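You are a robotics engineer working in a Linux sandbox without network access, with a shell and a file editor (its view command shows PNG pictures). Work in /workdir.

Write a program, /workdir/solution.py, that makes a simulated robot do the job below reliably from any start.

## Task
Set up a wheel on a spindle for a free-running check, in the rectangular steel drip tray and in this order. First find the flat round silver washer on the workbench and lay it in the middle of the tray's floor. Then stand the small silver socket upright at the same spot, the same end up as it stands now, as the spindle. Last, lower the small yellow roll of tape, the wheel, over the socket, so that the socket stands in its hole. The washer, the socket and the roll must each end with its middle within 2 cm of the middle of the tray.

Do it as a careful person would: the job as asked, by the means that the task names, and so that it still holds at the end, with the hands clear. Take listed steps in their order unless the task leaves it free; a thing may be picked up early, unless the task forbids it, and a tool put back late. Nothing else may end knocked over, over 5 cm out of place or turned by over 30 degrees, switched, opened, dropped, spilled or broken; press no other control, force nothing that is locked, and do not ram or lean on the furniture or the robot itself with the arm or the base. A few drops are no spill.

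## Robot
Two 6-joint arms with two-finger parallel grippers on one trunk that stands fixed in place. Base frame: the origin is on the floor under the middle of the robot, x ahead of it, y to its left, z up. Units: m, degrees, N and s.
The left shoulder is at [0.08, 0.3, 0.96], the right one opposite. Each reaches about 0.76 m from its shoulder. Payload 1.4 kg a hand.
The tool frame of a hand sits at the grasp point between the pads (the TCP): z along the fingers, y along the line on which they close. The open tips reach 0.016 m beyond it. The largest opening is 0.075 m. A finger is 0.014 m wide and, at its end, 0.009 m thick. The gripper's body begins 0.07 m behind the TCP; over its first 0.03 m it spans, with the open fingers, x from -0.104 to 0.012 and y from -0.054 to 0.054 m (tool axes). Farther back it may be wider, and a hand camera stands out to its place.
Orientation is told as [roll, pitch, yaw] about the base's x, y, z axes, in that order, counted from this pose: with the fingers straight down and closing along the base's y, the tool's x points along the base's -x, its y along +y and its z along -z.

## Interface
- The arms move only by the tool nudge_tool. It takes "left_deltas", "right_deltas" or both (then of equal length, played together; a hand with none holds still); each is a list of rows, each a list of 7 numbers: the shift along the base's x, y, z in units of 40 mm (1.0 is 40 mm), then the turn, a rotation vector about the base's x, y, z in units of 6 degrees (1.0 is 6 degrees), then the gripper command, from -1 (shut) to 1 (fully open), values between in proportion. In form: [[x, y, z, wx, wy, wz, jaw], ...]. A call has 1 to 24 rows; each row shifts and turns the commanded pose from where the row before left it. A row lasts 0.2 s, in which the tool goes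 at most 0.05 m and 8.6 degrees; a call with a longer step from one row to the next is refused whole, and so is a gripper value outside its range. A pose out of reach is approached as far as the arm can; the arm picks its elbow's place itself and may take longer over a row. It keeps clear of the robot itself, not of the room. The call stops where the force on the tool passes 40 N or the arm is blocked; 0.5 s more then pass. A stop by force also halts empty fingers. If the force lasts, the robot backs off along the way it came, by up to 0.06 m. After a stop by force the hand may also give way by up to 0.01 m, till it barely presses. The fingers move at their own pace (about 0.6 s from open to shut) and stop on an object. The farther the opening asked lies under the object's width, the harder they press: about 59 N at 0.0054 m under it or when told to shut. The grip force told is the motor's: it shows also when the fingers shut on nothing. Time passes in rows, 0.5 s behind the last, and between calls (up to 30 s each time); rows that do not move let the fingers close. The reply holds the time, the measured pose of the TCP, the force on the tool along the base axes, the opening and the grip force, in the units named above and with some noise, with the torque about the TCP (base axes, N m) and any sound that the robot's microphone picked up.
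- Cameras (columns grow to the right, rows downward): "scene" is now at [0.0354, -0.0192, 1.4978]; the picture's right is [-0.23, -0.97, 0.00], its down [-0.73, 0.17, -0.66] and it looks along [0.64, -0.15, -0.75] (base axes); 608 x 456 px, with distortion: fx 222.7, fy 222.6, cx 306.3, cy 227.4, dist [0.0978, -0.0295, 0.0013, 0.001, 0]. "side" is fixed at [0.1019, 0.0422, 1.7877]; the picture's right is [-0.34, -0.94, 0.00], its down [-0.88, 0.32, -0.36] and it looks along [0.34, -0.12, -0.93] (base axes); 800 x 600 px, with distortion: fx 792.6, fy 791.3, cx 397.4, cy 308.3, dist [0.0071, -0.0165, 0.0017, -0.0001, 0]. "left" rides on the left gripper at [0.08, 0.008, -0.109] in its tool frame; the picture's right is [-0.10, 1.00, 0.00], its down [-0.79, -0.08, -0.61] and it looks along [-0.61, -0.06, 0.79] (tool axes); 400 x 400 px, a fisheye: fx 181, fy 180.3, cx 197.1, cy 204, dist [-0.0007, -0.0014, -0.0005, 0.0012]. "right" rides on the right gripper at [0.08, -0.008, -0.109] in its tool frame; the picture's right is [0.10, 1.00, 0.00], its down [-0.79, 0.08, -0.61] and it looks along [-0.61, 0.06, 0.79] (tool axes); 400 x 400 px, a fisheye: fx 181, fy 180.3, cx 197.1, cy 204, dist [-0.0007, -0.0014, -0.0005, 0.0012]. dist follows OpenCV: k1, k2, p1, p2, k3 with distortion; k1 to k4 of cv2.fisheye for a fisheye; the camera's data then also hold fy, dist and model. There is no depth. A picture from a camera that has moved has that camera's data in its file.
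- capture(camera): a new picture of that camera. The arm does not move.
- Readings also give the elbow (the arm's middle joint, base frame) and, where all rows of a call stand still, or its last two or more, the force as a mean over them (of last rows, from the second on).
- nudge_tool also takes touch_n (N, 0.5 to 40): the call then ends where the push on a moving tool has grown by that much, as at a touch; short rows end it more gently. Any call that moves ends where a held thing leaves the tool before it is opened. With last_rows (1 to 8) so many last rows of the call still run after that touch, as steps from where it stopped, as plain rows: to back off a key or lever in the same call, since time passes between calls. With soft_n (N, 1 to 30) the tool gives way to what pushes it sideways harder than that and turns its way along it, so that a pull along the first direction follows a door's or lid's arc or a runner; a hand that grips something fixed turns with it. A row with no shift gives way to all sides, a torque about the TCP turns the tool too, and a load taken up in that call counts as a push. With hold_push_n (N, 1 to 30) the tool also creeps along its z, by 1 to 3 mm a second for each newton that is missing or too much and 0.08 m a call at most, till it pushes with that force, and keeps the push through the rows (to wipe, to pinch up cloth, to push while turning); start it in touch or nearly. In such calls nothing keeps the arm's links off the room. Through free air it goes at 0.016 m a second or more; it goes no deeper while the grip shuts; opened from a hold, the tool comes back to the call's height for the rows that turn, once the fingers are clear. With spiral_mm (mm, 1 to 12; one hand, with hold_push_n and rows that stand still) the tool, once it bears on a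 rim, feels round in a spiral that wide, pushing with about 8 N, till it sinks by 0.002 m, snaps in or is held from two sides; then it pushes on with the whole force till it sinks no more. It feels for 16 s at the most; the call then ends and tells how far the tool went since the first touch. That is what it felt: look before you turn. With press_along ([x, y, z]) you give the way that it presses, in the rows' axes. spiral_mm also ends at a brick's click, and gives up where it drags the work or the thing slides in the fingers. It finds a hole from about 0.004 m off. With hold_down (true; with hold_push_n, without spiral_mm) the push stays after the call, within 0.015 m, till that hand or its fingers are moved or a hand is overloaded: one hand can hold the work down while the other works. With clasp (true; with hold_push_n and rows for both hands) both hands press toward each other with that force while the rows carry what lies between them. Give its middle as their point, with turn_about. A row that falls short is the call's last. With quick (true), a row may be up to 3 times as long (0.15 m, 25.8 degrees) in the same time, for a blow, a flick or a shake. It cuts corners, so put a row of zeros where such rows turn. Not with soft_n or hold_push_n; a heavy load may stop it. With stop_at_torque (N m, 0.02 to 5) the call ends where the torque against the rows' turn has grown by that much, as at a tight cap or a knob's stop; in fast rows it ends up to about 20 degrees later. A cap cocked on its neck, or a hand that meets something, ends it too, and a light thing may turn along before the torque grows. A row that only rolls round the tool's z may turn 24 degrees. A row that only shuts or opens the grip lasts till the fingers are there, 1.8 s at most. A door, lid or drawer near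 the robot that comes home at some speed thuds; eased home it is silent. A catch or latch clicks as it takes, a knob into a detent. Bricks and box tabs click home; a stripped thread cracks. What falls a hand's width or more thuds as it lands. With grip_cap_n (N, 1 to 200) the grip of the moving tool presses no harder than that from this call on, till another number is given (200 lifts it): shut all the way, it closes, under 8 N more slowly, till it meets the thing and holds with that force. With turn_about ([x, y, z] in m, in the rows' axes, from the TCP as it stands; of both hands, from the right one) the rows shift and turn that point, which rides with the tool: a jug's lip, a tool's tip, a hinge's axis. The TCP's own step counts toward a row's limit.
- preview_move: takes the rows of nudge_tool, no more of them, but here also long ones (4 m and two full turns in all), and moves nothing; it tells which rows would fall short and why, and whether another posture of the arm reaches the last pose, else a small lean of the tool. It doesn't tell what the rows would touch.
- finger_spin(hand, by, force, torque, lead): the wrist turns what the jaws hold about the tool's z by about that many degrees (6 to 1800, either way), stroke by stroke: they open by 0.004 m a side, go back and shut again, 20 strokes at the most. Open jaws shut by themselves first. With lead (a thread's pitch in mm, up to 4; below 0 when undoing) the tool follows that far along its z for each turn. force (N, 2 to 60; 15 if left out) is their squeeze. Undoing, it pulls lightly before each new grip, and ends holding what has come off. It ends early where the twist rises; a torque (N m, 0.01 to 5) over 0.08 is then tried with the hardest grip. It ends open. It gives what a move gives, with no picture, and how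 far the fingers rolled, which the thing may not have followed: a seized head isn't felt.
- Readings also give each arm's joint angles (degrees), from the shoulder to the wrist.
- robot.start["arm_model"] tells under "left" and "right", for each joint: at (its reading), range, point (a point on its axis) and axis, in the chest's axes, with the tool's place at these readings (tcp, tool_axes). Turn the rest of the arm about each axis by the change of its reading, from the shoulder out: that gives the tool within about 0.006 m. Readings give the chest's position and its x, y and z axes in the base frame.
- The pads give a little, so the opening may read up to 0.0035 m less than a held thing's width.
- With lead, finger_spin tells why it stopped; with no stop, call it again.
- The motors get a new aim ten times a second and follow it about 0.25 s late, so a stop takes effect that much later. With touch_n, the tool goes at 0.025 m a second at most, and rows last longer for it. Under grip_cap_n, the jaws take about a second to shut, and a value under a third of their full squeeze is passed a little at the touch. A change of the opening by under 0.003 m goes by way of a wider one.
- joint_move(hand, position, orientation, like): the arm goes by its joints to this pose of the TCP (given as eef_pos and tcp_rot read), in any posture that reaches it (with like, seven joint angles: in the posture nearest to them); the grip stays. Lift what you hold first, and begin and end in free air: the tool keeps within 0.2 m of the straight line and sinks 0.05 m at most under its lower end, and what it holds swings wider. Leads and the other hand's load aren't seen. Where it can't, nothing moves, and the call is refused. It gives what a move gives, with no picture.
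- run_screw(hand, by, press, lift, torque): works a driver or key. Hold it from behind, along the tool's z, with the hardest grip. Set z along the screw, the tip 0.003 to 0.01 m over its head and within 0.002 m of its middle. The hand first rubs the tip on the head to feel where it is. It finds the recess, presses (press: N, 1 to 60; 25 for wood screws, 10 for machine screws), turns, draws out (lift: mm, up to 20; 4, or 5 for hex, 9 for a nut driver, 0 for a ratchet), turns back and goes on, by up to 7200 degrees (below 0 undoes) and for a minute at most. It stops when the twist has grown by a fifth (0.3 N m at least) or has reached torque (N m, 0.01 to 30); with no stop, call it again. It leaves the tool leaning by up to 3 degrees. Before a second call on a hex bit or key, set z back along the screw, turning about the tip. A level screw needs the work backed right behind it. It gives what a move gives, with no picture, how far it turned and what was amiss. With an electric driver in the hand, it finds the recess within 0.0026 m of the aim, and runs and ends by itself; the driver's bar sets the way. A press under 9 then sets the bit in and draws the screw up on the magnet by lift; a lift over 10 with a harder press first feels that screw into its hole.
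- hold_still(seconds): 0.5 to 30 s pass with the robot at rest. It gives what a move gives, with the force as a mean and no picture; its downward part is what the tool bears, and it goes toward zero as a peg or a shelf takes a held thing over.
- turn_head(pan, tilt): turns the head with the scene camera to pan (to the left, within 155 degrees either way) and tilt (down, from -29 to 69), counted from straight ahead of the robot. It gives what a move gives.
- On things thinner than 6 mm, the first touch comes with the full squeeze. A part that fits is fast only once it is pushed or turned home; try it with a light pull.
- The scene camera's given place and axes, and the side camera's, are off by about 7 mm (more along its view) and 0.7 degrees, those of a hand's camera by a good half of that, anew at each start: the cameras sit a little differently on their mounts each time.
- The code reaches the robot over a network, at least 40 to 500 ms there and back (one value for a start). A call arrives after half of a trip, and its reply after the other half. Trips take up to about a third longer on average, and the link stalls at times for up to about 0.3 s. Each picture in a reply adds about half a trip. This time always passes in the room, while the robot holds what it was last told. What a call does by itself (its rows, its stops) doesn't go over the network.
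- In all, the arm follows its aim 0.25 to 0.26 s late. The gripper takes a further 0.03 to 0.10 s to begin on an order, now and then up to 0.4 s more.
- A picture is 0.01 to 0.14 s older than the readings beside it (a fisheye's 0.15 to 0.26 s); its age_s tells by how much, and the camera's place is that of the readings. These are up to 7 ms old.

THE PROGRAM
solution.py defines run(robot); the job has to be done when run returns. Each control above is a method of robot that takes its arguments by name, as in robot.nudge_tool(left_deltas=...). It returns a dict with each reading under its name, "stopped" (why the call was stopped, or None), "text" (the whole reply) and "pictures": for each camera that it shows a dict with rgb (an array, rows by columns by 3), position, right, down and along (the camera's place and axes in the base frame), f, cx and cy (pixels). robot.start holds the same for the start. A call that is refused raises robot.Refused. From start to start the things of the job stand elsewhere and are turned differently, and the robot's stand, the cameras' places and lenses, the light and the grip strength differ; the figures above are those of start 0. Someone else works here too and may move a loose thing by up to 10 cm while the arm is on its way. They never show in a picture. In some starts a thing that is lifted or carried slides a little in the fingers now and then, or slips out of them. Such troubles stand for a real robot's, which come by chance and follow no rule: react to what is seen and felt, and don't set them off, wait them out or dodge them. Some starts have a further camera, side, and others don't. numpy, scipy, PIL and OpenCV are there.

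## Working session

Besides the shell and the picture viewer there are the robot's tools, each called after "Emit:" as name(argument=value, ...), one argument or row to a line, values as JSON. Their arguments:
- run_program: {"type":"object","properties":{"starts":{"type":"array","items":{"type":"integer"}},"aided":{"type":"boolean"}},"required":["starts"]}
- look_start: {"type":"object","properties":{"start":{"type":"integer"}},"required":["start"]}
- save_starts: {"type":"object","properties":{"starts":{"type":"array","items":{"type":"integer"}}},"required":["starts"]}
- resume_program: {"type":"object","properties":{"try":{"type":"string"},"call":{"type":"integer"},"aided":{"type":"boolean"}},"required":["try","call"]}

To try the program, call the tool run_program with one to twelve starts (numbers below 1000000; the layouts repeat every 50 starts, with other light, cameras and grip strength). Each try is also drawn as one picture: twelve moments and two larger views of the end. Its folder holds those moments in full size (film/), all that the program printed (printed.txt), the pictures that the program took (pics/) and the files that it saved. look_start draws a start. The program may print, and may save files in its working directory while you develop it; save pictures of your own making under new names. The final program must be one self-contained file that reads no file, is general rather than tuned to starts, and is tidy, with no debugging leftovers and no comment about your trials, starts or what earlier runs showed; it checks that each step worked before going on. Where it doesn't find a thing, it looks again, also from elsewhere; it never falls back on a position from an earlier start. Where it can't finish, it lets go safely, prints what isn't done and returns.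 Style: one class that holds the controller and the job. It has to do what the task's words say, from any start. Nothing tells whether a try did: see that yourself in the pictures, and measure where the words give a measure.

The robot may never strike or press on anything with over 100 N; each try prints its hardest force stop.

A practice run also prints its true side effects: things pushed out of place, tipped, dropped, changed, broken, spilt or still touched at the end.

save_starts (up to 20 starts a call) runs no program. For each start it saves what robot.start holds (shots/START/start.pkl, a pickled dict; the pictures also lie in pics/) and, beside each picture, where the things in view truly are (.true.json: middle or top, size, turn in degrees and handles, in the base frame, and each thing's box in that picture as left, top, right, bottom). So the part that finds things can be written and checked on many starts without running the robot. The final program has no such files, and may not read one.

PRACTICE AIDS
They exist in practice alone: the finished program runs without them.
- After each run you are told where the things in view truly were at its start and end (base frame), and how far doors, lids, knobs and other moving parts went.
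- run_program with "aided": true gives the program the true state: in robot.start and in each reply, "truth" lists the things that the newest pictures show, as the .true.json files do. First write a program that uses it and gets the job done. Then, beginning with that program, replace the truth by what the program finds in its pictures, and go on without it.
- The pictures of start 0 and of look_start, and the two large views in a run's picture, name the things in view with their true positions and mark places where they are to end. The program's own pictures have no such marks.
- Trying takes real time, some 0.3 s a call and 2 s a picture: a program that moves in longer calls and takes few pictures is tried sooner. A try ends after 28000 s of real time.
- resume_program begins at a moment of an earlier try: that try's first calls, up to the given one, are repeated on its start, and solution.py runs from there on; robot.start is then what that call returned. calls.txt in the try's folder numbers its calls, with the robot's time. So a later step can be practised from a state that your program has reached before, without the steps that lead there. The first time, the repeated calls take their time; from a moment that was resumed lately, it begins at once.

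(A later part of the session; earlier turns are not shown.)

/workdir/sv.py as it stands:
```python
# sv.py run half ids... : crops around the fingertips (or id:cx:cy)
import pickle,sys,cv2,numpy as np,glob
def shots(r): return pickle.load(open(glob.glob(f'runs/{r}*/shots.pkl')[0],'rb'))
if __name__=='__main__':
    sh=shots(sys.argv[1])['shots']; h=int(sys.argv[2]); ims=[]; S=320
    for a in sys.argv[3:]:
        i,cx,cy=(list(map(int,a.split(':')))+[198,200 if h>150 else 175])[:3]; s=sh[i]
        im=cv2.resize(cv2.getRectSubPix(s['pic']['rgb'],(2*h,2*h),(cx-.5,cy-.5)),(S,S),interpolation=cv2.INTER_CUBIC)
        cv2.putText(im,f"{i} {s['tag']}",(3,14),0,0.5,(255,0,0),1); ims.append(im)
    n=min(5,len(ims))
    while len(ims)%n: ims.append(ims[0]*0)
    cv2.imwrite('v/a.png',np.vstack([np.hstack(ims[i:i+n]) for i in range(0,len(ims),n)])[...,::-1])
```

```bash
cd /workdir && sed -n '421,$p' s_job.py; cat dbg.py; cat mk.sh lg.sh
```

```text
        for stops in (goal, np.vstack([goal, self.free_places(name)])):
            costs = {hand: self.pose_costs(hand, name, stops, SWIVELS) for hand in SHOULDERS}
            by_lean = np.array([each.min(-1) for each in costs.values()])
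            onward = np.minimum((by_lean + by_lean[:, :1]).min((0, 2)), 100) + self.RELAY_COST
            onward[0] = 0 if into_tray else np.inf
            for grip in grips:
                ups = tool_axes(0 * LEANS, LEANS) @ grip.up
                tilts = np.arccos(np.clip(ups[:, 2], -1, 1))
                standing = np.where(tilts < min(4 * PARTS[name].slant, 0.5), (tilts / PARTS[name].slant) ** 2, np.inf)
                after = (standing + onward[:, None])[..., None] + 0 * SWIVELS
                for lean in np.flatnonzero(np.abs(ups[:, 2]) < 0.04):
                    after[1:, lean] = costs[grip.hand][1:, 0 if ups[lean, 0] > 0 else -1] + 6 * self.RELAY_COST
                total = grip.cost + costs[grip.hand] + after
                if total.min() < best.cost:
                    stop, lean, swivel = np.unravel_index(total.argmin(), total.shape)
                    heading = bearing(stops[stop] - SHOULDERS[grip.hand]) + SWIVELS[swivel]
                    best = SimpleNamespace(cost=total.min(), hand=grip.hand, pick_axes=grip.axes, into_tray=stop == 0,
                                           place=stops[stop], put_axes=tool_axes(heading, LEANS[lean]))
            if best.cost < self.RELAY_COST:
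                break
        if np.isinf(best.cost):
            if not self.held:
                self.rule_out(name)
            raise RuntimeError(f"there is no way to move the {name} from where it seems to be")
        return best

    # ---- picking and putting

    def pick(self, name, route):
        hand, axes, part = route.hand, route.pick_axes, self.parts[name]
        planned = SimpleNamespace(**vars(part))

        def over(height):
            return grip_position(name, part.middle, axes) + height * UP

        def measure(touching=False):
            if not self.follow(self.look(hand, touching), name):
                raise RuntimeError(f"the {name} is no longer where it was")

        self.set_opening(hand, PARTS[name].opening)
        self.travel(hand, over(HOVER), axes)
        if not self.sight(self.look(hand), name, 0.04):
            self.rule_out(name)
            raise RuntimeError(f"the {name} is not where it was expected")
        if level_distance(part.middle, planned.middle) > 0.018 or part.up @ planned.up < 0.98 or self.in_place(name) and not planned.sure:
            return
        clear = half_height(name, part.up) - PARTS[name].grip + 0.012
        to_ground = name == "washer"
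        self.move(hand, over(clear + 0.005), axes, 0.003)
        measure()
        for _ in range(4):
            self.move(hand, over(clear), axes)
            touching = self.sink(hand, over(0), axes, 0.012 * to_ground) and to_ground
            measure(touching)
            miss = (over(0) - self.pose(hand)[0]) @ frame(UP, axes[:, 1])
            if touching == to_ground and (np.abs(miss) < [0.005, PARTS[name].aim, 0.005]).all():
                break
            self.lift(hand, clear)
        else:
            raise RuntimeError(f"the fingers did not come down around the {name}")
        tcp, now = self.pose(hand)
        offset = (self.parts.pop(name).middle - tcp) @ now * [1, 0, 1]
        self.held = SimpleNamespace(name=name, hand=hand, gripped=offset, offset=offset, up=part.up @ now)
        self.set_opening(hand, 2 * PARTS[name].radius - 0.011, PARTS[name].squeeze)
        if not self.grip_is_full():
            raise RuntimeError(f"the fingers missed the {name}")
        self.rise(hand)
        self.check_hold(self.look(hand))

    def put(self, route):
        name, hand, axes, place = self.held.name, route.hand, route.put_axes, route.place
        below = earlier_parts(name) if route.into_tray else []

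        def over(height):
            return self.resting(name, place, axes @ self.held.up) + height * UP - axes @ self.held.offset

        def miss():
            return self.held_pose()[0] - self.resting(name, place, axes @ self.held.up)

        self.travel(hand, over(HOVER), axes)
        view = self.look(hand)
        self.check_hold(view)
        if route.into_tray:
            if not view["tray_seen"]:
                self.survey_due = True
                raise RuntimeError("the tray is not where it was")
            if below and self.sight(view, below[-1], 0.015) and not self.in_place(below[-1]):
                raise RuntimeError(f"the {below[-1]} has left its place")
            place = self.goal(name)
        clear = PARTS["socket"].height + 0.02 if "socket" in below else min(PARTS[name].height + 0.012, 0.026)
        self.move(hand, over(clear), axes, 0.003)
        self.check_hold(self.look(hand))
        for allowed in (0.004, 0.005, 0.007):
            self.move(hand, over(clear), axes)
            if name == "washer":
                self.sink(hand, over(0.001), axes, 0)
            elif not self.sink(hand, over(0) - CREEP * np.cross(axes[:, 1], UP), axes, 0.014):
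                raise RuntimeError(f"the {name} did not meet the ground")
            if miss()[2] > 0.024:
                raise RuntimeError(f"the {name} came down on something else")
            if np.hypot(*miss()[:2]) < allowed or not route.into_tray:
                break
            clear = miss()[2] + 0.01
            self.lift(hand, 0.01)
        else:
            raise RuntimeError(f"the {name} keeps coming down off its place")
        view = self.release()
        if "socket" in below:
            socket = self.parts["socket"]
            socket.sure = self.find(view, "socket", disc(socket.middle, 0.01), [UPRIGHT]) is not None

    def release(self):
        """Open the fingers, lift them and see where the part is. Returns that view."""
        name, hand = self.held.name, self.held.hand
        self.guess(name, self.held_pose()[0])
        self.held = None
        self.set_opening(hand, PARTS[name].opening)
        self.rise(hand)
        view = self.look(hand)
        if not self.sight(view, name, 0.015):
            del self.parts[name]
        return view

    # ---- the job

    def next_part(self):
        """The part to move now, and whether it is due in the tray. Later parts that are in the way go first."""
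        due = next(name for name in PARTS if not self.in_place(name))
        in_the_way = [name for name in PARTS if due in earlier_parts(name) and name in self.parts
                      and level_distance(self.parts[name].middle, self.tray.centre) < PARTS[name].radius + 0.04]
        name = self.held.name if self.held else in_the_way[-1] if in_the_way else due
        return name, name == due and not in_the_way

    def work(self):
        """One round."""
        if self.held and not self.grip_is_full():
            self.release()
        if self.survey_due:
            return self.survey()
        name, into_tray = self.next_part()
        if not self.held and name not in self.parts:
            self.survey()
            if name not in self.parts:
                self.guess(name, self.unsearched_place(name))
            if name not in self.parts:
                self.ruled_out[name].clear()
                raise RuntimeError(f"the {name} is not to be seen")
        route = self.route(name, into_tray)
        if self.held:
            self.put(route)
        elif self.arms[route.hand].corrected_at is None:
            self.level(route.hand)
        else:
            self.pick(name, route)

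    def put_aside(self):
        if self.held and self.grip_is_full():
            self.put(self.route(self.held.name, False))

    def let_go(self):
        """Lower what is still held until it rests on something, and open the fingers."""
        if self.held:
            tcp, axes = self.pose(self.held.hand)
            self.sink(self.held.hand, self.on_ground(tcp) + 0.02 * UP, axes, 0.014)
            self.release()

    def attempt(self, action, *arguments):
        try:
            action(*arguments)
        except (RuntimeError, self.robot.Refused) as setback:
            print(f"Setback: {setback}.")

    def run(self):
        for _ in range(self.ROUNDS):
            if all(map(self.in_place, PARTS)):
                break
            self.attempt(self.work)
        self.attempt(self.put_aside)
        self.attempt(self.let_go)
        for hand in SHOULDERS:
            self.attempt(self.park, hand)
        left = [name for name in PARTS if not self.in_place(name)]
        print(f"Not done. Not in place: {', '.join(left)}." if left else "The wheel is on its spindle.")


def run(robot):
    WheelJob(robot).run()


# ================= development layer =================
import pickle as _pk, traceback as _tb, copy as _cp
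np.set_printoptions(precision=1,suppress=True,linewidth=220,sign=' ',floatmode='fixed')
_TN={'washer':'washer','socket':'socket','tape':'insulating tape'}
class _Rob:
    def __init__(s,r): s.r=r; s.start=r.start; s.Refused=r.Refused; s.truth=None; s.shots=[]; s.job=None; s.n=0; s.last={}
    def __getattr__(s,k):
        f=getattr(s.r,k)
        def g(**a):
            s.n+=1; r=f(**a)
            if k=='capture':
                s.truth=r.get('truth')
                for t in s.truth or []: s.last[t['name']]=t
                s.shots.append(dict(cam=a['camera'],pic=r['pictures'][a['camera']],st={k:v for k,v in s.job.readings.items() if k not in('pictures','truth','arm_model')},truth=s.truth,call=s.n,tag=s.job.tag,before=s.job.snap()))
            elif 'sound' in r.get('text',''): print('   SOUND',[l for l in r['text'].split('\n') if 'sound' in l])
            return r
        return g
class Dbg(WheelJob):
    ROUNDS=26
    tag=''
    def snap(s): return _cp.deepcopy(dict(arms=s.arms,tray=s.tray,parts=s.parts,held=s.held,ruled_out=s.ruled_out))
    def say(s,*a): _log.append(' '.join(map(str,(f"[{s.robot.n:3d}]",)+a)))
    def terr(s,name,mid):
        t=[t for t in s.robot.truth or [] if t['name']==_TN[name]]; tr=s.robot.last.get('drip tray')
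        if not t or tr is None or mid is None: return ''
        t=t[0]; a=np.radians(tr['yaw']); b=bearing(s.tray.rotation[:,0]); d=(b-a+np.pi/2)%np.pi-np.pi/2
        p=yaw_matrix(d)@(np.array(t['centre'])-[*tr.get('top',tr.get('centre'))[:2],.85])+s.tray.centre
        return f"err {(mid-p)*1e3} tilt {t.get('tilt')}"
    def survey(s):
        s.tag='survey'; super().survey(); s.say('survey tray',s.tray.centre*1e3,np.degrees(bearing(s.tray.rotation[:,0])).round(1))
        for n,p in s.parts.items():
            if not p.sure: s.say('   ',n,p.middle*1e3,s.terr(n,p.middle))
    def look(s,h,touching=False):
        b=s.arms[h].bias[2]; _last['track_tray']=None
        v=super().look(h,touching); a=s.arms[h]; s.robot.shots[-1]['after']=s.snap(); s.robot.shots[-1]['doubt']=v['doubt']; f=_last.get('track_tray')
        s.say(f'#{len(s.robot.shots)-1}',h[0],s.pose(h)[0]*1e3,'b',a.bias*1e3,'tw',np.degrees(rotvec_of(a.twist)),f'w {s.width(h)*1e3:.1f}',f'tray {f.support:.2f} {f.shown:.2f}' if f else '',f'TOUCH {(a.bias[2]-b)*1e3:.1f}' if touching else ''); return v
    def sight(s,v,n,within):
        _q.clear(); r=super().sight(v,n,within); p=s.parts[n]
        s.say(f'    {n} r{within} q',' '.join(f'{x:.2f}' for x in _q),'' if r else 'NONE',p.middle*1e3,f'LYING {np.degrees(bearing(p.up)):.0f}' if is_lying(p.up) else '',s.terr(n,p.middle)); return r
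    def follow(s,v,n):
        _q.clear(); r=super().follow(v,n); p=s.parts[n]
        s.say(f'    {n} follow q',' '.join(f'{x:.2f}' for x in _q),'' if r else 'NONE',p.middle*1e3,s.terr(n,p.middle)); return r
    def check_hold(s,v):
        _q.clear(); super().check_hold(v)
        s.say(f'    held q',' '.join(f'{x:.2f}' for x in _q),'off',s.held.offset[::2]*1e3,s.terr(s.held.name,s.held_pose()[0]))
    def route(s,n,t):
        r=super().route(n,t)
        hl=lambda A:'-' if A is None else f'{np.degrees(bearing(np.cross(A[:,1],UP))):.0f}/{np.degrees(np.arctan2(-A[2,0],-A[2,2])):.0f}'
        s.say(f'route {n} {r.hand} cost {r.cost:.1f} head/lean {hl(r.pick_axes)} {hl(r.put_axes)}','tray' if r.into_tray else f'RELAY {r.place*1e3}'); return r
    def step(s,h,t,A):
        p=s.pose(h)[0]; super().step(h,t,A); q,Q=s.pose(h)
        _steps.append((s.robot.n,h,t-p,q-t,rotvec_of(Q@A.T),s.readings[h+'_contact_force'],s.tag))
    def sink(s,h,t,A,b):
        k=len(_steps); r=super().sink(h,t,A,b); s.say(f'  sink {r} at',(s.pose(h)[0]-t)*1e3,'short',np.array([x[3][2] for x in _steps[k:]])*1e3); return r
    def play(s,h,rows,**o):
        b=s.reading(h)
        try: super().play(h,rows,**o)
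        finally: _plays.append((s.robot.n,h,np.array(rows),b,s.reading(h),s.readings[h+'_contact_force'],s.readings[h+'_torque'],s.readings['stopped'],s.tag))
    def set_opening(s,h,o,q=200):
        super().set_opening(h,o,q)
        if q<200: s.say(f'  shut: w {s.width(h)*1e3:.1f} F {s.readings[h+"_gripper_force"]}')
    def pick(s,n,*a): s.tag='pick '+n; super().pick(n,*a)
    def put(s,*a): s.tag='put '+s.held.name; super().put(*a)
    def level(s,h): s.tag='level'; super().level(h)
_log=[]; _print=print; _said=[]
def print(*a):
    t=' '.join(map(str,a)); _log.append(t)
    if _said.count(t)<2: _print(t)
    _said.append(t)
_last={}; _steps=[]; _plays=[]; _q=[]
def _wrap(n):
    f=globals()[n]
    def g(*a,**k):
        _last[n]=f(*a,**k)
        if n=='fit_part': _q.append(_last[n].quality)
        return _last[n]
    globals()[n]=g
for _n in('track_tray','fit_part'): _wrap(_n)
def run(robot):
    r=_Rob(robot); j=Dbg(r); r.job=j
    try: j.run()
    except Exception: print(_tb.format_exc())
    finally: open('log.txt','w').write('\n'.join(_log)); _pk.dump(dict(shots=r.shots,steps=_steps,plays=_plays),open('shots.pkl','wb'))
cat s_geo.py s_vis.py s_job.py > sol.py; cat sol.py dbg.py $@ > solution.py; python3 -c "import solution"
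# compact log: lg.sh run from to
sed -n "$2,$3p" runs/$1*/log.txt | sed -E 's/ tw \[[^]]*\]//; s/ +/ /g; s/\[ /[/g' | cut -c1-130
```

Emit:
run_program(
  starts=[8,30,31,0,1,3,6,7],
  aided=true,
)

```text
start 8: the program ran to its end; ended at 422 s after 168 calls; force stops 0; side effects: none; picture: runs/016_start8/film.png
truly, at the start (base frame, m): washer middle [0.565, -0.204, 0.851], turned -72.0 degrees; drip tray top [0.594, 0.043, 0.854], turned -97.0 degrees; socket middle [0.748, 0.291, 0.864], turned -19.0 degrees; insulating tape middle [0.554, 0.27, 0.859], turned -22.0 degrees; drip tray middle [0.594, 0.043, 0.875], turned -97.0 degrees
truly, at the end (base frame, m): washer middle [0.595, 0.04, 0.855], turned -71.0 degrees; drip tray top [0.594, 0.043, 0.854], turned -97.0 degrees; socket middle [0.596, 0.04, 0.871], turned -24.0 degrees; insulating tape middle [0.599, 0.04, 0.863], turned -25.0 degrees
truly, parts that move: sander trigger turns from 0 (shut) to 6 (open) degrees: -0 at the start, -0 to -0 on the way, -0 at the end
Setback: the washer is no longer where it was.
Setback: there is no way to move the socket from where it seems to be.
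Setback: there is no way to move the socket from where it seems to be.
Setback: the socket is not where it was expected.
Setback: the socket is not where it was expected.
The wheel is on its spindle.

start 30: the program ran to its end; ended at 703 s after 523 calls; force stops 0; side effects: none; picture: runs/016_start30/film.png
truly, at the start (base frame, m): washer middle [0.661, -0.37, 0.851], turned 154.0 degrees; drip tray top [0.54, -0.1, 0.854], turned -90.0 degrees; socket middle [0.645, 0.068, 0.864], turned -84.0 degrees; insulating tape middle [0.585, 0.244, 0.859], turned 165.0 degrees; filter bowl middle [0.74, 0.275, 0.91], turned -90.0 degrees; sponge middle [0.74, 0.42, 0.866]; drip tray middle [0.54, -0.1, 0.875], turned -90.0 degrees
truly, at the end (base frame, m): washer middle [0.538, -0.103, 0.855], turned 177.0 degrees; drip tray top [0.54, -0.102, 0.854], turned -90.0 degrees; socket middle [0.541, -0.105, 0.871], turned -53.0 degrees; insulating tape middle [0.542, -0.106, 0.863], turned 149.0 degrees
truly, parts that move: sander trigger turns from 0 (shut) to 6 (open) degrees: -0 at the start, -0 to -0 on the way, -0 at the end; tare key slides from 0 (shut) to 2 (open) mm: -0 at the start, -0 to -0 on the way, -0 at the end
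Setback: the fingers did not come down around the washer.
Setback: the fingers did not come down around the washer.
Setback: the fingers missed the washer.
The wheel is on its spindle.

start 31: the program ran to its end; ended at 226 s after 149 calls; force stops 0; side effects: none; picture: runs/016_start31/film.png
truly, at the start (base frame, m): washer middle [0.451, -0.331, 0.851], turned -83.0 degrees; drip tray top [0.521, -0.153, 0.854], turned -89.0 degrees; socket middle [0.63, 0.123, 0.864], turned 143.0 degrees; insulating tape middle [0.523, 0.101, 0.859], turned -160.0 degrees; filter bowl middle [0.74, 0.275, 0.91], turned -90.0 degrees; sponge middle [0.74, 0.42, 0.866]
truly, at the end (base frame, m): washer middle [0.525, -0.153, 0.855], turned 3.0 degrees; drip tray top [0.521, -0.153, 0.854], turned -89.0 degrees; socket middle [0.522, -0.153, 0.871], turned 103.0 degrees; insulating tape middle [0.522, -0.155, 0.863], turned 176.0 degrees
The wheel is on its spindle.

start 0: the program ran to its end; ended at 143 s after 100 calls; force stops 0; side effects: none; picture: runs/016_start0/film.png
truly, at the start (base frame, m): washer middle [0.5, -0.319, 0.851], turned 8.0 degrees; drip tray top [0.472, -0.105, 0.854], turned 83.0 degrees; socket middle [0.573, 0.161, 0.864], turned 10.0 degrees; insulating tape middle [0.457, 0.182, 0.859], turned -55.0 degrees; drip tray middle [0.472, -0.105, 0.875], turned 83.0 degrees; sponge middle [0.69, 0.37, 0.866]; filter bowl middle [0.69, 0.225, 0.91], turned -90.0 degrees; metal sleeve middle [0.69, -0.185, 0.905], turned -78.0 degrees; scouring pad middle [0.695, -0.405, 0.855]; filter bowl middle [0.8, 0.24, 0.91], turned -90.0 degrees; steel parts dish middle [0.75, 0.51, 0.871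], turned -90.0 degrees; metal sleeve middle [0.75, -0.275, 0.905], turned -88.0 degrees
truly, at the end (base frame, m): washer middle [0.474, -0.107, 0.855], turned 37.0 degrees; drip tray top [0.472, -0.105, 0.854], turned 83.0 degrees; socket middle [0.476, -0.106, 0.871], turned 36.0 degrees; insulating tape middle [0.475, -0.105, 0.863], turned -68.0 degrees
truly, parts that move: sander trigger turns from 0 (shut) to 6 (open) degrees: -0 at the start, -0 to -0 on the way, -0 at the end; tare key slides from 0 (shut) to 2 (open) mm: -0 at the start, -0 to -0 on the way, -0 at the end
The wheel is on its spindle.

start 1: the program ran to its end; ended at 280 s after 180 calls; force stops 0; side effects: none; picture: runs/016_start1/film.png
truly, at the start (base frame, m): washer middle [0.395, -0.43, 0.851], turned 107.0 degrees; drip tray top [0.49, -0.15, 0.854], turned -90.0 degrees; socket middle [0.484, 0.182, 0.864], turned 112.0 degrees; insulating tape middle [0.552, 0.095, 0.859], turned -126.0 degrees; sponge middle [0.69, 0.37, 0.866]; filter bowl middle [0.69, 0.225, 0.91], turned -90.0 degrees; nut middle [0.742, 0.49, 0.868], turned -50.0 degrees; filter bowl middle [0.8, 0.24, 0.91], turned -90.0 degrees; steel parts dish middle [0.75, 0.51, 0.871], turned -90.0 degrees; nut middle [0.742, 0.528, 0.868], turned -90.0 degrees; nut middle [0.762, 0.509, 0.868], turned -70.0 degrees; scouring pad middle [0.695, -0.405, 0.855]; dust cap middle [0.72, -0.68, 0.858], turned -90.0 degrees
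truly, at the end (base frame, m): washer middle [0.49, -0.15, 0.855], turned 152.0 degrees; drip tray top [0.49, -0.15, 0.854], turned -90.0 degrees; socket middle [0.489, -0.151, 0.871], turned 59.0 degrees; insulating tape middle [0.493, -0.15, 0.863], turned -178.0 degrees
truly, parts that move: tare key slides from 0 (shut) to 2 (open) mm: -0 at the start, -0 to -0 on the way, -0 at the end
Setback: the tape is no longer where it was.
The wheel is on its spindle.

start 3: the program ran to its end; ended at 157 s after 106 calls; force stops 0; side effects: none; picture: runs/016_start3/film.png
truly, at the start (base frame, m): washer middle [0.577, -0.336, 0.851], turned 159.0 degrees; drip tray top [0.523, -0.051, 0.854], turned 84.0 degrees; socket middle [0.503, 0.172, 0.864], turned 143.0 degrees; insulating tape middle [0.443, 0.251, 0.859], turned -90.0 degrees; filter bowl middle [0.74, 0.325, 0.91], turned -90.0 degrees; drip tray middle [0.523, -0.051, 0.875], turned 84.0 degrees; sponge middle [0.74, 0.47, 0.866]; dust cap middle [0.77, -0.58, 0.858], turned -90.0 degrees; filter housing middle [0.805, 0.115, 0.995], turned -86.0 degrees
truly, at the end (base frame, m): washer middle [0.521, -0.051, 0.855], turned 170.0 degrees; drip tray top [0.523, -0.051, 0.854], turned 84.0 degrees; socket middle [0.522, -0.051, 0.871], turned 133.0 degrees; insulating tape middle [0.525, -0.053, 0.863], turned -99.0 degrees
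truly, parts that move: sander trigger turns from 0 (shut) to 6 (open) degrees: -0 at the start, -0 to -0 on the way, -0 at the end
The wheel is on its spindle.

start 6: the program ran to its end; ended at 242 s after 155 calls; force stops 0; side effects: none; picture: runs/016_start6/film.png
truly, at the start (base frame, m): washer middle [0.582, -0.318, 0.851], turned -159.0 degrees; drip tray top [0.528, -0.125, 0.854], turned 100.0 degrees; socket middle [0.616, 0.225, 0.864], turned -76.0 degrees; insulating tape middle [0.484, 0.185, 0.859], turned -117.0 degrees; drip tray middle [0.528, -0.125, 0.875], turned 100.0 degrees; filter bowl middle [0.74, 0.275, 0.91], turned -90.0 degrees; sponge middle [0.74, 0.42, 0.866]; scouring pad middle [0.745, -0.355, 0.855]
truly, at the end (base frame, m): washer middle [0.531, -0.125, 0.855], turned -144.0 degrees; drip tray top [0.528, -0.125, 0.854], turned 100.0 degrees; socket middle [0.533, -0.125, 0.871], turned -97.0 degrees; insulating tape middle [0.534, -0.126, 0.863], turned -154.0 degrees
truly, parts that move: sander trigger turns from 0 (shut) to 6 (open) degrees: -0 at the start, -0 to -0 on the way, -0 at the end; tare key slides from 0 (shut) to 2 (open) mm: -0 at the start, -0 to -0 on the way, -0 at the end
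The wheel is on its spindle.

start 7: the program ran to its end; ended at 250 s after 150 calls; force stops 0; side effects: none; picture: runs/016_start7/film.png
truly, at the start (base frame, m): washer middle [0.377, -0.21, 0.851], turned 59.0 degrees; drip tray top [0.516, 0.028, 0.854], turned -90.0 degrees; socket middle [0.609, 0.345, 0.864], turned -9.0 degrees; insulating tape middle [0.498, 0.245, 0.859], turned -8.0 degrees; drip tray middle [0.516, 0.028, 0.875], turned -90.0 degrees; scouring pad middle [0.695, -0.255, 0.855]; filter bowl middle [0.69, 0.375, 0.91], turned -90.0 degrees; sponge middle [0.69, 0.52, 0.866]; filter housing middle [0.755, 0.165, 0.995], turned -86.0 degrees; metal sleeve middle [0.75, -0.125, 0.905], turned -88.0 degrees; metal sleeve middle [0.69, -0.035, 0.905], turned -78.0 degrees; dust cap middle [0.72, -0.53, 0.858], turned -90.0 degrees; filter bowl middle [0.8, 0.39, 0.91], turned -90.0 degrees
truly, at the end (base frame, m): washer middle [0.512, 0.025, 0.855], turned 60.0 degrees; drip tray top [0.516, 0.028, 0.854], turned -90.0 degrees; socket middle [0.515, 0.025, 0.871], turned -29.0 degrees; insulating tape middle [0.517, 0.026, 0.863], turned -5.0 degrees
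truly, parts that move: tare key slides from 0 (shut) to 2 (open) mm: -0 at the start, -0 to -0 on the way, -0 at the end
Setback: the washer is no longer where it was.
Setback: the right arm stopped in row 5 (right hand): the held thing left the tool; the commanded pose is now the measured one.
The wheel is on its spindle.
```

```bash
cd /workdir && sh lg.sh 016_start8 1 75
```

```text
[6] survey tray [588.3 56.2 850.0] 82.3
[6] tape [553.0 289.0 859.5] err [1.9 5.3 0.5] tilt 0
[6] socket [751.0 307.0 864.0] err [5.7 4.7 0.0] tilt 0
[6] washer [559.0 -194.0 851.2] err [2.7 -3.6 0.2] tilt 0
[6] route washer right cost 11.2 head/lean 12/40 4/52 tray
[9] #1 r [452.5 -22.9 969.0] b [-5.9 8.4 -2.3] w 75.2 tray 0.88 0.71 
[9] route washer right cost 10.3 head/lean 12/40 4/52 tray
[12] #2 r [551.1 -192.2 946.3] b [-8.3 11.8 -3.8] w 37.9 tray 0.70 1.00 
[12] washer r0.04 q 0.64 [558.2 -189.5 851.2] err [1.9 0.9 0.2] tilt 0
[14] #3 r [551.0 -191.5 882.4] b [-8.3 11.8 -3.8] w 37.9 
[14] washer follow q 0.29 NONE [558.2 -189.5 851.2] err [-6.9 95.0 0.2] tilt 0
Setback: the washer is no longer where it was.
[14] route washer right cost 10.4 head/lean 13/40 4/52 tray
[17] #4 r [553.8 -190.8 952.1] b [-7.7 10.9 -4.8] w 37.9 tray 0.70 0.96 
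[17] washer r0.04 q 0.10 0.80 [566.9 -283.6 851.2] err [1.8 1.0 0.2] tilt 0
[17] route washer right cost 10.4 head/lean 2/40 4/52 tray
[20] #5 r [561.4 -283.6 950.7] b [-6.8 10.0 -4.8] w 37.9 tray 0.90 0.55 
[20] washer r0.04 q 0.73 [569.8 -288.7 851.2] err [4.7 -4.2 0.2] tilt 0
[22] #6 r [564.8 -290.8 884.8] b [-6.8 10.0 -4.8] w 37.9 
[22] washer follow q 0.65 [567.5 -288.8 851.2] err [2.4 -4.3 0.2] tilt 0
[30] sink True at [0.8 -0.0 -1.2] short [2.4 -1.9 -0.2 2.5 2.8 2.8]
[31] #7 r [561.8 -289.1 866.7] b [-6.8 10.0 -4.3] w 38.0 TOUCH 1.6
[31] washer follow q 0.61 [570.1 -287.7 851.2] err [5.0 -3.2 0.2] tilt 0
[32] shut: w 22.6 F 14.1
[34] #8 r [560.2 -290.8 948.2] b [-6.8 9.6 -4.9] w 22.6 tray 0.90 0.55 
[34] held q off [3.6 17.3] err [5.4 -4.1 0.6] tilt 1
[34] route washer right cost 9.5 head/lean - 4/52 tray
[36] #9 r [582.1 52.7 948.7] b [-2.9 8.4 -6.8] w 22.6 tray 0.90 0.87 
[36] held q off [3.6 17.3] err [0.3 2.0 2.2] tilt 11
[38] #10 r [577.9 54.0 884.3] b [-2.9 8.4 -6.8] w 22.6 
[38] held q off [3.6 17.3] err [0.0 3.4 2.8] tilt 11
[40] sink False at [-0.9 -0.2 0.5] short [-3.7 0.5]
[43] #11 r [577.7 55.9 947.7] b [-2.9 8.1 -8.0] w 37.5 tray 0.89 0.90 
[43] washer r0.015 q 0.66 [590.4 55.6 855.2] err [2.2 1.4 0.2] tilt 0
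[43] route socket left cost 19.2 head/lean -9/56 -5/52 tray
[47] #12 l [490.7 112.0 977.9] b [-9.0 12.8 3.8] w 75.0 tray 0.91 0.85 
Setback: there is no way to move the socket from where it seems to be.
[50] survey tray [592.9 61.9 850.0] 82.3
[50] tape [553.0 289.0 859.5] err [-2.5 -0.3 0.5] tilt 0
[50] socket [703.0 -461.0 864.0] err [-46.7 -769.1 0.0] tilt 0
[50] route socket right cost 16.0 head/lean -14/48 14/48 tray
[54] #14 r [674.0 -453.3 943.0] b [-2.9 8.1 -7.9] w 37.5 tray 0.00 0.00 
[54] socket r0.04 q 0.24 0.34 0.21 0.32 0.52 0.40 [813.0 -503.2 864.0] err [63.4 -811.3 0.0] tilt 0
Setback: there is no way to move the socket from where it seems to be.
[57] survey tray [586.0 52.0 850.0] 82.5
[57] tape [553.0 289.0 859.5] err [5.1 9.7 0.5] tilt 0
[57] socket [652.0 -323.0 864.0] err [-90.1 -621.7 0.0] tilt 0
[57] route socket right cost 7.8 head/lean -2/48 4/48 tray
[61] #16 r [642.7 -323.8 950.0] b [-2.9 8.1 1.6] w 37.5 tray 0.67 0.24 
[61] socket r0.04 q 0.17 0.18 0.19 0.29 0.37 0.30 NONE [652.0 -323.0 864.0] err [-90.1 -621.7 0.0] tilt 0
Setback: the socket is not where it was expected.
[64] survey tray [588.4 55.9 850.0] 82.4
[64] tape [553.0 289.0 859.5] err [2.4 5.7 0.5] tilt 0
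[64] socket [700.0 -464.0 864.0] err [-44.8 -766.4 0.0] tilt 0
[64] route socket right cost 13.3 head/lean -14/48 4/48 tray
[69] #18 r [680.7 -458.6 959.5] b [-2.9 8.1 1.6] w 37.5 tray 0.00 0.00 
[69] socket r0.04 q 0.18 0.22 0.19 0.31 0.42 0.29 [784.4 -498.3 864.0] err [39.6 -800.7 0.0] tilt 0
Setback: there is no way to move the socket from where it seems to be.
[72] survey tray [590.8 55.4 850.0] 82.5
[72] tape [553.0 289.0 859.5] err [0.1 6.3 0.5] tilt 0
[72] socket [703.0 -461.0 864.0] err [-44.1 -763.0 0.0] tilt 0
[72] route socket right cost 13.6 head/lean -14/48 4/48 tray
[75] #20 r [679.3 -458.9 955.2] b [-2.9 8.1 6.2] w 37.5 tray 0.00 0.00 
[75] socket r0.04 q 0.13 0.14 0.18 0.24 0.35 0.22 NONE [703.0 -461.0 864.0] err [-44.1 -763.0 0.0] tilt 0
Setback: the socket is not where it was expected.
[78] survey tray [585.8 51.6 850.0] 82.6
[78] tape [553.0 289.0 859.5] err [5.5 10.1 0.5] tilt 0
[78] socket [715.0 292.0 864.0] err [-26.7 -6.5 0.0] tilt 0
[78] route socket left cost 18.0 head/lean -21/56 -5/52 tray
[83] #22 l [695.8 293.3 957.6] b [-10.3 11.7 6.7] w 38.0 tray 0.87 0.46 
[83] socket r0.04 q 0.75 [745.3 299.4 864.0] err [3.6 0.9 0.0] tilt 0
Setback: there is no way to move the socket from where it seems to be.
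[86] survey tray [588.7 55.9 850.0] 82.3
[86] tape [553.0 289.0 859.5] err [1.6 5.6 0.5] tilt 0
[86] socket [454.0 -110.0 864.0] err [-291.7 -412.0 0.0] tilt 0
```

```bash
cd /workdir && sh lg.sh 016_start30 1 110
```

```text
[6] survey tray [541.4 -90.7 850.0] 90.3
[6] tape [589.0 259.0 859.5] err [4.5 5.5 0.5] tilt 0
[6] socket [649.0 79.0 864.0] err [3.6 1.1 0.0] tilt 0
[6] washer [667.0 -362.0 851.2] err [3.1 -2.0 0.2] tilt 0
[6] route washer right cost 3.0 head/lean 4/44 13/32 tray
[8] #1 r [501.2 -106.8 966.6] b [0.1 3.3 -2.7] w 74.7 tray 0.89 0.89 
[8] route washer right cost 2.7 head/lean 4/44 13/32 tray
[11] #2 r [662.1 -360.9 948.9] b [0.1 3.3 -2.7] w 37.9 tray 0.88 0.21 
[11] washer r0.04 q 0.72 [666.2 -368.3 851.2] err [2.3 -8.3 0.2] tilt 0
[13] #3 r [660.8 -368.9 885.1] b [0.1 3.3 -2.8] w 37.9 
[13] washer follow q 0.67 [661.5 -368.7 851.2] err [-2.3 -8.6 0.2] tilt 0
[23] sink True at [-0.0 -0.0 0.4] short [3.1 2.6 1.6 -0.9 2.3 2.7 2.8]
[24] #4 r [654.0 -369.2 866.4] b [0.1 3.3 -6.8] w 38.2 TOUCH 0.2
[24] washer follow q 0.50 [691.1 -359.0 851.2] err [27.2 1.1 0.2] tilt 0
[33] sink True at [4.3 -0.9 -2.3] short [1.2 -5.9 1.1 2.7 4.9]
[34] #5 r [687.9 -360.4 866.2] b [0.1 3.3 -8.8] w 38.0 TOUCH 2.7
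[34] washer follow q 0.53 [660.4 -366.1 851.2] err [-3.5 -6.0 0.2] tilt 0
[44] sink True at [0.9 -0.4 -0.4] short [1.4 -0.0 2.2 0.5 3.0 2.5 2.7]
[45] #6 r [653.8 -367.0 866.4] b [0.1 3.3 -6.8] w 38.0 TOUCH 0.9
[45] washer follow q 0.49 [690.5 -368.9 851.2] err [26.6 -8.9 0.2] tilt 0
[53] sink True at [1.6 -0.4 -4.9] short [-3.6 -2.6 2.7 2.2 2.6]
[54] #7 r [684.5 -369.9 866.3] b [0.1 3.3 -7.6] w 38.0 TOUCH 5.4
[54] washer follow q 0.42 [697.5 -364.2 851.2] err [33.6 -4.2 0.2] tilt 0
Setback: the fingers did not come down around the washer.
[55] route washer right cost 8.0 head/lean 4/48 13/32 tray
[60] #8 r [689.7 -365.1 948.2] b [0.1 3.3 -12.5] w 38.0 tray 0.82 0.06 
[60] washer r0.04 q 0.77 [660.0 -366.3 851.2] err [-3.9 -6.3 0.2] tilt 0
[60] route washer right cost 2.4 head/lean 4/44 13/32 tray
[63] #9 r [652.4 -364.0 949.6] b [0.1 3.3 -11.4] w 38.0 tray 0.93 0.25 
[63] washer r0.04 q 0.76 [658.3 -370.3 851.2] err [-5.6 -10.3 0.2] tilt 0
[65] #10 r [650.9 -370.9 887.7] b [0.1 3.3 -10.9] w 38.0 
[65] washer follow q 0.65 [659.3 -369.7 851.2] err [-4.6 -9.7 0.2] tilt 0
[72] sink True at [-0.0 -0.5 -0.6] short [-0.8 -0.8 1.7 2.9 2.9]
[73] #11 r [651.7 -370.7 866.4] b [0.1 3.3 -6.7] w 37.9 TOUCH 1.1
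[73] washer follow q 0.48 [686.7 -362.6 851.2] err [22.8 -2.5 0.2] tilt 0
[85] sink True at [0.7 -0.2 -5.7] short [-1.4 0.9 -0.2 1.3 0.0 2.5 2.7 2.9]
[86] #12 r [679.9 -363.2 866.3] b [0.1 3.3 -7.1] w 37.7 TOUCH 6.3
[86] washer follow q 0.64 [661.5 -365.9 851.2] err [-2.3 -5.9 0.2] tilt 0
[96] sink True at [0.7 -0.5 0.7] short [2.2 3.0 -1.3 1.6 2.8 3.0]
[97] #13 r [654.7 -366.9 866.3] b [0.1 3.3 -7.1] w 38.1 TOUCH -0.1
[97] washer follow q 0.49 [687.9 -368.4 851.2] err [24.0 -8.4 0.2] tilt 0
[108] sink True at [0.6 0.2 -6.3] short [0.6 2.1 -5.6 0.6 2.1 2.8 2.6]
[109] #14 r [681.0 -368.7 866.4] b [0.1 3.3 -7.2] w 37.9 TOUCH 6.8
[109] washer follow q 0.57 [661.0 -366.7 851.2] err [-2.8 -6.7 0.2] tilt 0
Setback: the fingers did not come down around the washer.
[110] route washer right cost 2.4 head/lean 4/44 13/32 tray
[114] #15 r [654.3 -367.0 942.4] b [0.1 3.3 -7.2] w 37.8 tray 0.88 0.24 
[114] washer r0.04 q 0.72 [661.3 -369.9 851.2] err [-2.6 -9.9 0.2] tilt 0
[116] #16 r [654.4 -370.0 882.6] b [0.1 3.3 -7.8] w 37.8 
[116] washer follow q 0.71 [659.0 -369.3 851.2] err [-4.8 -9.2 0.2] tilt 0
[126] sink True at [0.3 -0.1 -0.3] short [1.2 1.6 -0.5 1.3 2.8 2.8 2.9]
[127] #17 r [651.8 -369.8 866.3] b [0.1 3.3 -7.0] w 37.9 TOUCH 0.8
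[127] washer follow q 0.49 [688.5 -372.5 851.2] err [24.6 -12.4 0.2] tilt 0
[137] sink True at [0.1 0.4 -5.7] short [-2.2 1.7 -3.7 1.2 2.1 2.8 2.7]
[138] #18 r [681.1 -372.5 866.4] b [0.1 3.3 -7.3] w 38.3 TOUCH 6.3
[138] washer follow q 0.54 [661.4 -366.6 851.2] err [-2.5 -6.6 0.2] tilt 0
[150] sink True at [0.7 -0.8 0.2] short [1.2 -0.1 3.4 1.9 0.6 2.9 2.8 2.8]
[151] #19 r [654.6 -367.9 866.4] b [0.1 3.3 -6.7] w 38.3 TOUCH 0.3
[151] washer follow q 0.49 [690.7 -356.7 851.2] err [26.8 3.3 0.2] tilt 0
[161] sink True at [-0.3 -0.3 -4.7] short [-0.2 -2.0 -0.7 2.6 2.8 2.5]
[162] #20 r [682.8 -357.5 866.4] b [0.1 3.3 -7.5] w 38.0 TOUCH 5.3
[162] washer follow q 0.55 [663.9 -366.5 851.2] err [0.0 -6.5 0.2] tilt 0
Setback: the fingers did not come down around the washer.
[163] route washer right cost 2.6 head/lean 4/44 13/32 tray
[167] #21 r [658.2 -367.1 944.5] b [0.1 3.3 -7.0] w 38.0 tray 0.89 0.22 
[167] washer r0.04 q 0.72 [661.1 -369.9 851.2] err [-2.8 -9.8 0.2] tilt 0
[169] #22 r [652.1 -369.4 881.0] b [0.1 3.3 -8.1] w 38.0 
[169] washer follow q 0.64 [658.7 -369.1 851.2] err [-5.1 -9.0 0.2] tilt 0
[177] sink True at [0.1 0.0 -2.2] short [-1.6 0.7 1.4 -0.2 2.7 2.8 2.8]
[178] #23 r [651.3 -369.5 866.4] b [0.1 3.3 -6.8] w 37.9 TOUCH 2.7
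[178] washer follow q 0.65 [661.2 -367.6 851.2] err [-2.6 -7.6 0.2] tilt 0
[187] sink True at [0.4 -0.1 0.7] short [-2.3 -0.1 2.7 3.0 2.7]
[188] #24 r [654.1 -368.2 866.4] b [0.1 3.3 -6.9] w 37.9 TOUCH -0.1
[188] washer follow q 0.50 [691.2 -357.6 851.2] err [27.3 2.4 0.2] tilt 0
[198] sink True at [0.7 -0.3 -5.4] short [3.1 -2.2 0.4 -1.0 2.0 2.4 2.9]
[199] #25 r [684.4 -358.4 866.3] b [0.1 3.3 -7.0] w 37.9 TOUCH 5.9
[199] washer follow q 0.55 [664.7 -366.3 851.2] err [0.8 -6.3 0.2] tilt 0
[209] sink True at [0.1 -0.3 1.4] short [1.2 0.6 0.9 2.2 2.9 2.8]
[210] #26 r [657.3 -367.1 866.3] b [0.1 3.3 -7.3] w 37.9 TOUCH -0.9
[210] washer follow q 0.49 [693.4 -356.9 851.2] err [29.6 3.1 0.2] tilt 0
Setback: the fingers did not come down around the washer.
[211] route washer right cost 7.8 head/lean -5/44 13/32 tray
[215] #27 r [681.9 -357.0 940.2] b [0.1 3.3 -12.5] w 37.9 tray 0.79 0.05 
[215] washer r0.04 q 0.79 [665.7 -366.8 851.2] err [1.8 -6.7 0.2] tilt 0
[215] route washer right cost 2.6 head/lean 4/44 13/32 tray
[218] #28 r [658.0 -367.4 934.6] b [0.1 3.3 -4.5] w 37.9 tray 0.96 0.20 
[218] washer r0.04 q 0.73 [658.2 -369.7 851.2] err [-5.6 -9.7 0.2] tilt 0
[221] #29 r [649.6 -369.6 880.4] b [0.1 3.3 -10.7] w 37.9 
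[221] washer follow q 0.66 [659.4 -369.4 851.2] err [-4.4 -9.4 0.2] tilt 0
[230] sink True at [0.9 -0.4 -1.7] short [-1.9 0.8 0.1 3.0 2.8 2.8]
[231] #30 r [652.8 -370.3 866.3] b [0.1 3.3 -7.0] w 38.0 TOUCH 2.2
[231] washer follow q 0.51 [688.4 -373.0 851.2] err [24.6 -13.0 0.2] tilt 0
[240] sink True at [1.0 0.7 -6.1] short [4.0 -9.7 1.1 2.7 3.0 2.6]
[241] #31 r [681.9 -372.8 866.3] b [0.1 3.3 -7.1] w 37.9 TOUCH 6.6
[241] washer follow q 0.64 [660.8 -366.0 851.2] err [-3.1 -6.0 0.2] tilt 0
[249] sink True at [4.6 -0.7 1.4] short [-1.7 -0.5 2.6 2.7 3.1]
[250] #32 r [657.9 -367.2 866.2] b [0.1 3.3 -7.9] w 37.9 TOUCH -1.0
[250] washer follow q 0.51 [689.9 -357.6 851.2] err [26.1 2.5 0.2] tilt 0
[261] sink True at [-0.6 0.7 -6.4] short [-2.2 1.7 -3.3 1.0 2.6 2.4 2.8]
[262] #33 r [681.8 -357.3 866.4] b [0.1 3.3 -6.5] w 37.9 TOUCH 7.0
[262] washer follow q 0.55 [662.3 -366.8 851.2] err [-1.5 -6.7 0.2] tilt 0
Setback: the fingers did not come down around the washer.
[263] route washer right cost 2.4 head/lean 4/44 13/32 tray
[267] #34 r [656.9 -365.3 939.0] b [0.1 3.3 -6.4] w 37.9 tray 0.95 0.22 
[267] washer r0.04 q 0.73 [656.7 -369.9 851.2] err [-7.2 -9.9 0.2] tilt 0
[269] #35 r [648.5 -370.3 879.3] b [0.1 3.3 -12.1] w 37.9 
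[269] washer follow q 0.72 [660.8 -369.3 851.2] err [-3.1 -9.2 0.2] tilt 0
[277] sink True at [1.7 -1.0 -1.1] short [-0.0 -2.3 1.5 1.6 2.9 2.7]
[278] #36 r [654.9 -370.7 866.3] b [0.1 3.3 -6.9] w 38.0 TOUCH 1.6
[278] washer follow q 0.50 [690.1 -361.0 851.2] err [26.3 -0.9 0.2] tilt 0
```

```bash
cd /workdir && cat ov.py && python3 ov.py 3:70 016_start30 3 4 5 6 23 24
```

```text
# ov.py scale run ids... : full pictures with the believed tray / parts drawn in
import sys,cv2,copy,numpy as np
from types import SimpleNamespace as NS
from sv import shots
import sol as S
def job_of(s,key='after'):
    j=S.WheelJob.__new__(S.WheelJob); st=copy.deepcopy(s.get(key) or s['before'])
    if 'spots' in st:
        st['parts']={n:NS(middle=p+S.PARTS[n].height/2*S.UP,up=S.UP,sure=True) for n,p in st.pop('spots').items() if p is not None}
        st['ruled_out']={n:[] for n in S.PARTS}
    j.__dict__.update(st); j.readings=s['st']
    if j.held and not hasattr(j.held,'up'):
        j.held.up=S.UP@j.pose(j.held.hand)[1]; j.held.offset=j.held.offset+j.held.up*S.PARTS[j.held.name].height/2; j.parts.pop(j.held.name)
    return j
def dots(im,uv,k,col):
    for p in uv: cv2.circle(im,tuple(np.round(((p+.5)*k-.5)*8).astype(int).clip(-1e5,1e5).astype(int).tolist()),8,col,-1,cv2.LINE_AA,3)
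def part_px(v,n,m,up):
    F=S.frame(up,v['position']-m); return S.project(v,S.part_outline(n,(v['position']-m)@F)['points']@F.T+m)
def drawn(s,k,key='after'):
    j=job_of(s,key); v=S.make_view(s['pic'])
    im=cv2.resize(s['pic']['rgb'],None,fx=k,fy=k,interpolation=cv2.INTER_CUBIC)
    if s['cam'] in j.arms:
        v=j.hand_view(s['cam'],v); t=j.tray
        o=S.tray_outline((v['position']-t.centre)@t.rotation); P=o['points']@t.rotation.T+t.centre
        dots(im,S.project(v,P[o['weight']==1]),k,(255,0,0))
        for n,p in j.parts.items(): dots(im,part_px(v,n,p.middle,p.up)[::3],k,(0,255,0))
        if j.held: dots(im,part_px(v,j.held.name,*j.held_pose())[::3],k,(0,200,255))
    return im
if __name__=='__main__':
    k,H=(list(map(float,sys.argv[1].split(':')))+[0])[:2]; ims=[]
    for a in sys.argv[2:]:
        if '_' in a: r=a; sh=shots(r)['shots']; continue
        im=drawn(sh[int(a)],k); im=im[int((175-H)*k):int((175+H)*k),int((198-H)*k):int((198+H)*k)].copy() if H else im; cv2.putText(im,f"{r} {a} {sh[int(a)]['tag']}",(3,14),0,0.5,(255,255,0),1); ims.append(im)
    n=min(len(ims),int(1650/ims[0].shape[1]))
    while len(ims)%n: ims.append(ims[0]*0)
    cv2.imwrite('v/a.png',np.vstack([np.hstack(ims[i:i+n]) for i in range(0,len(ims),n)])[...,::-1])
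```

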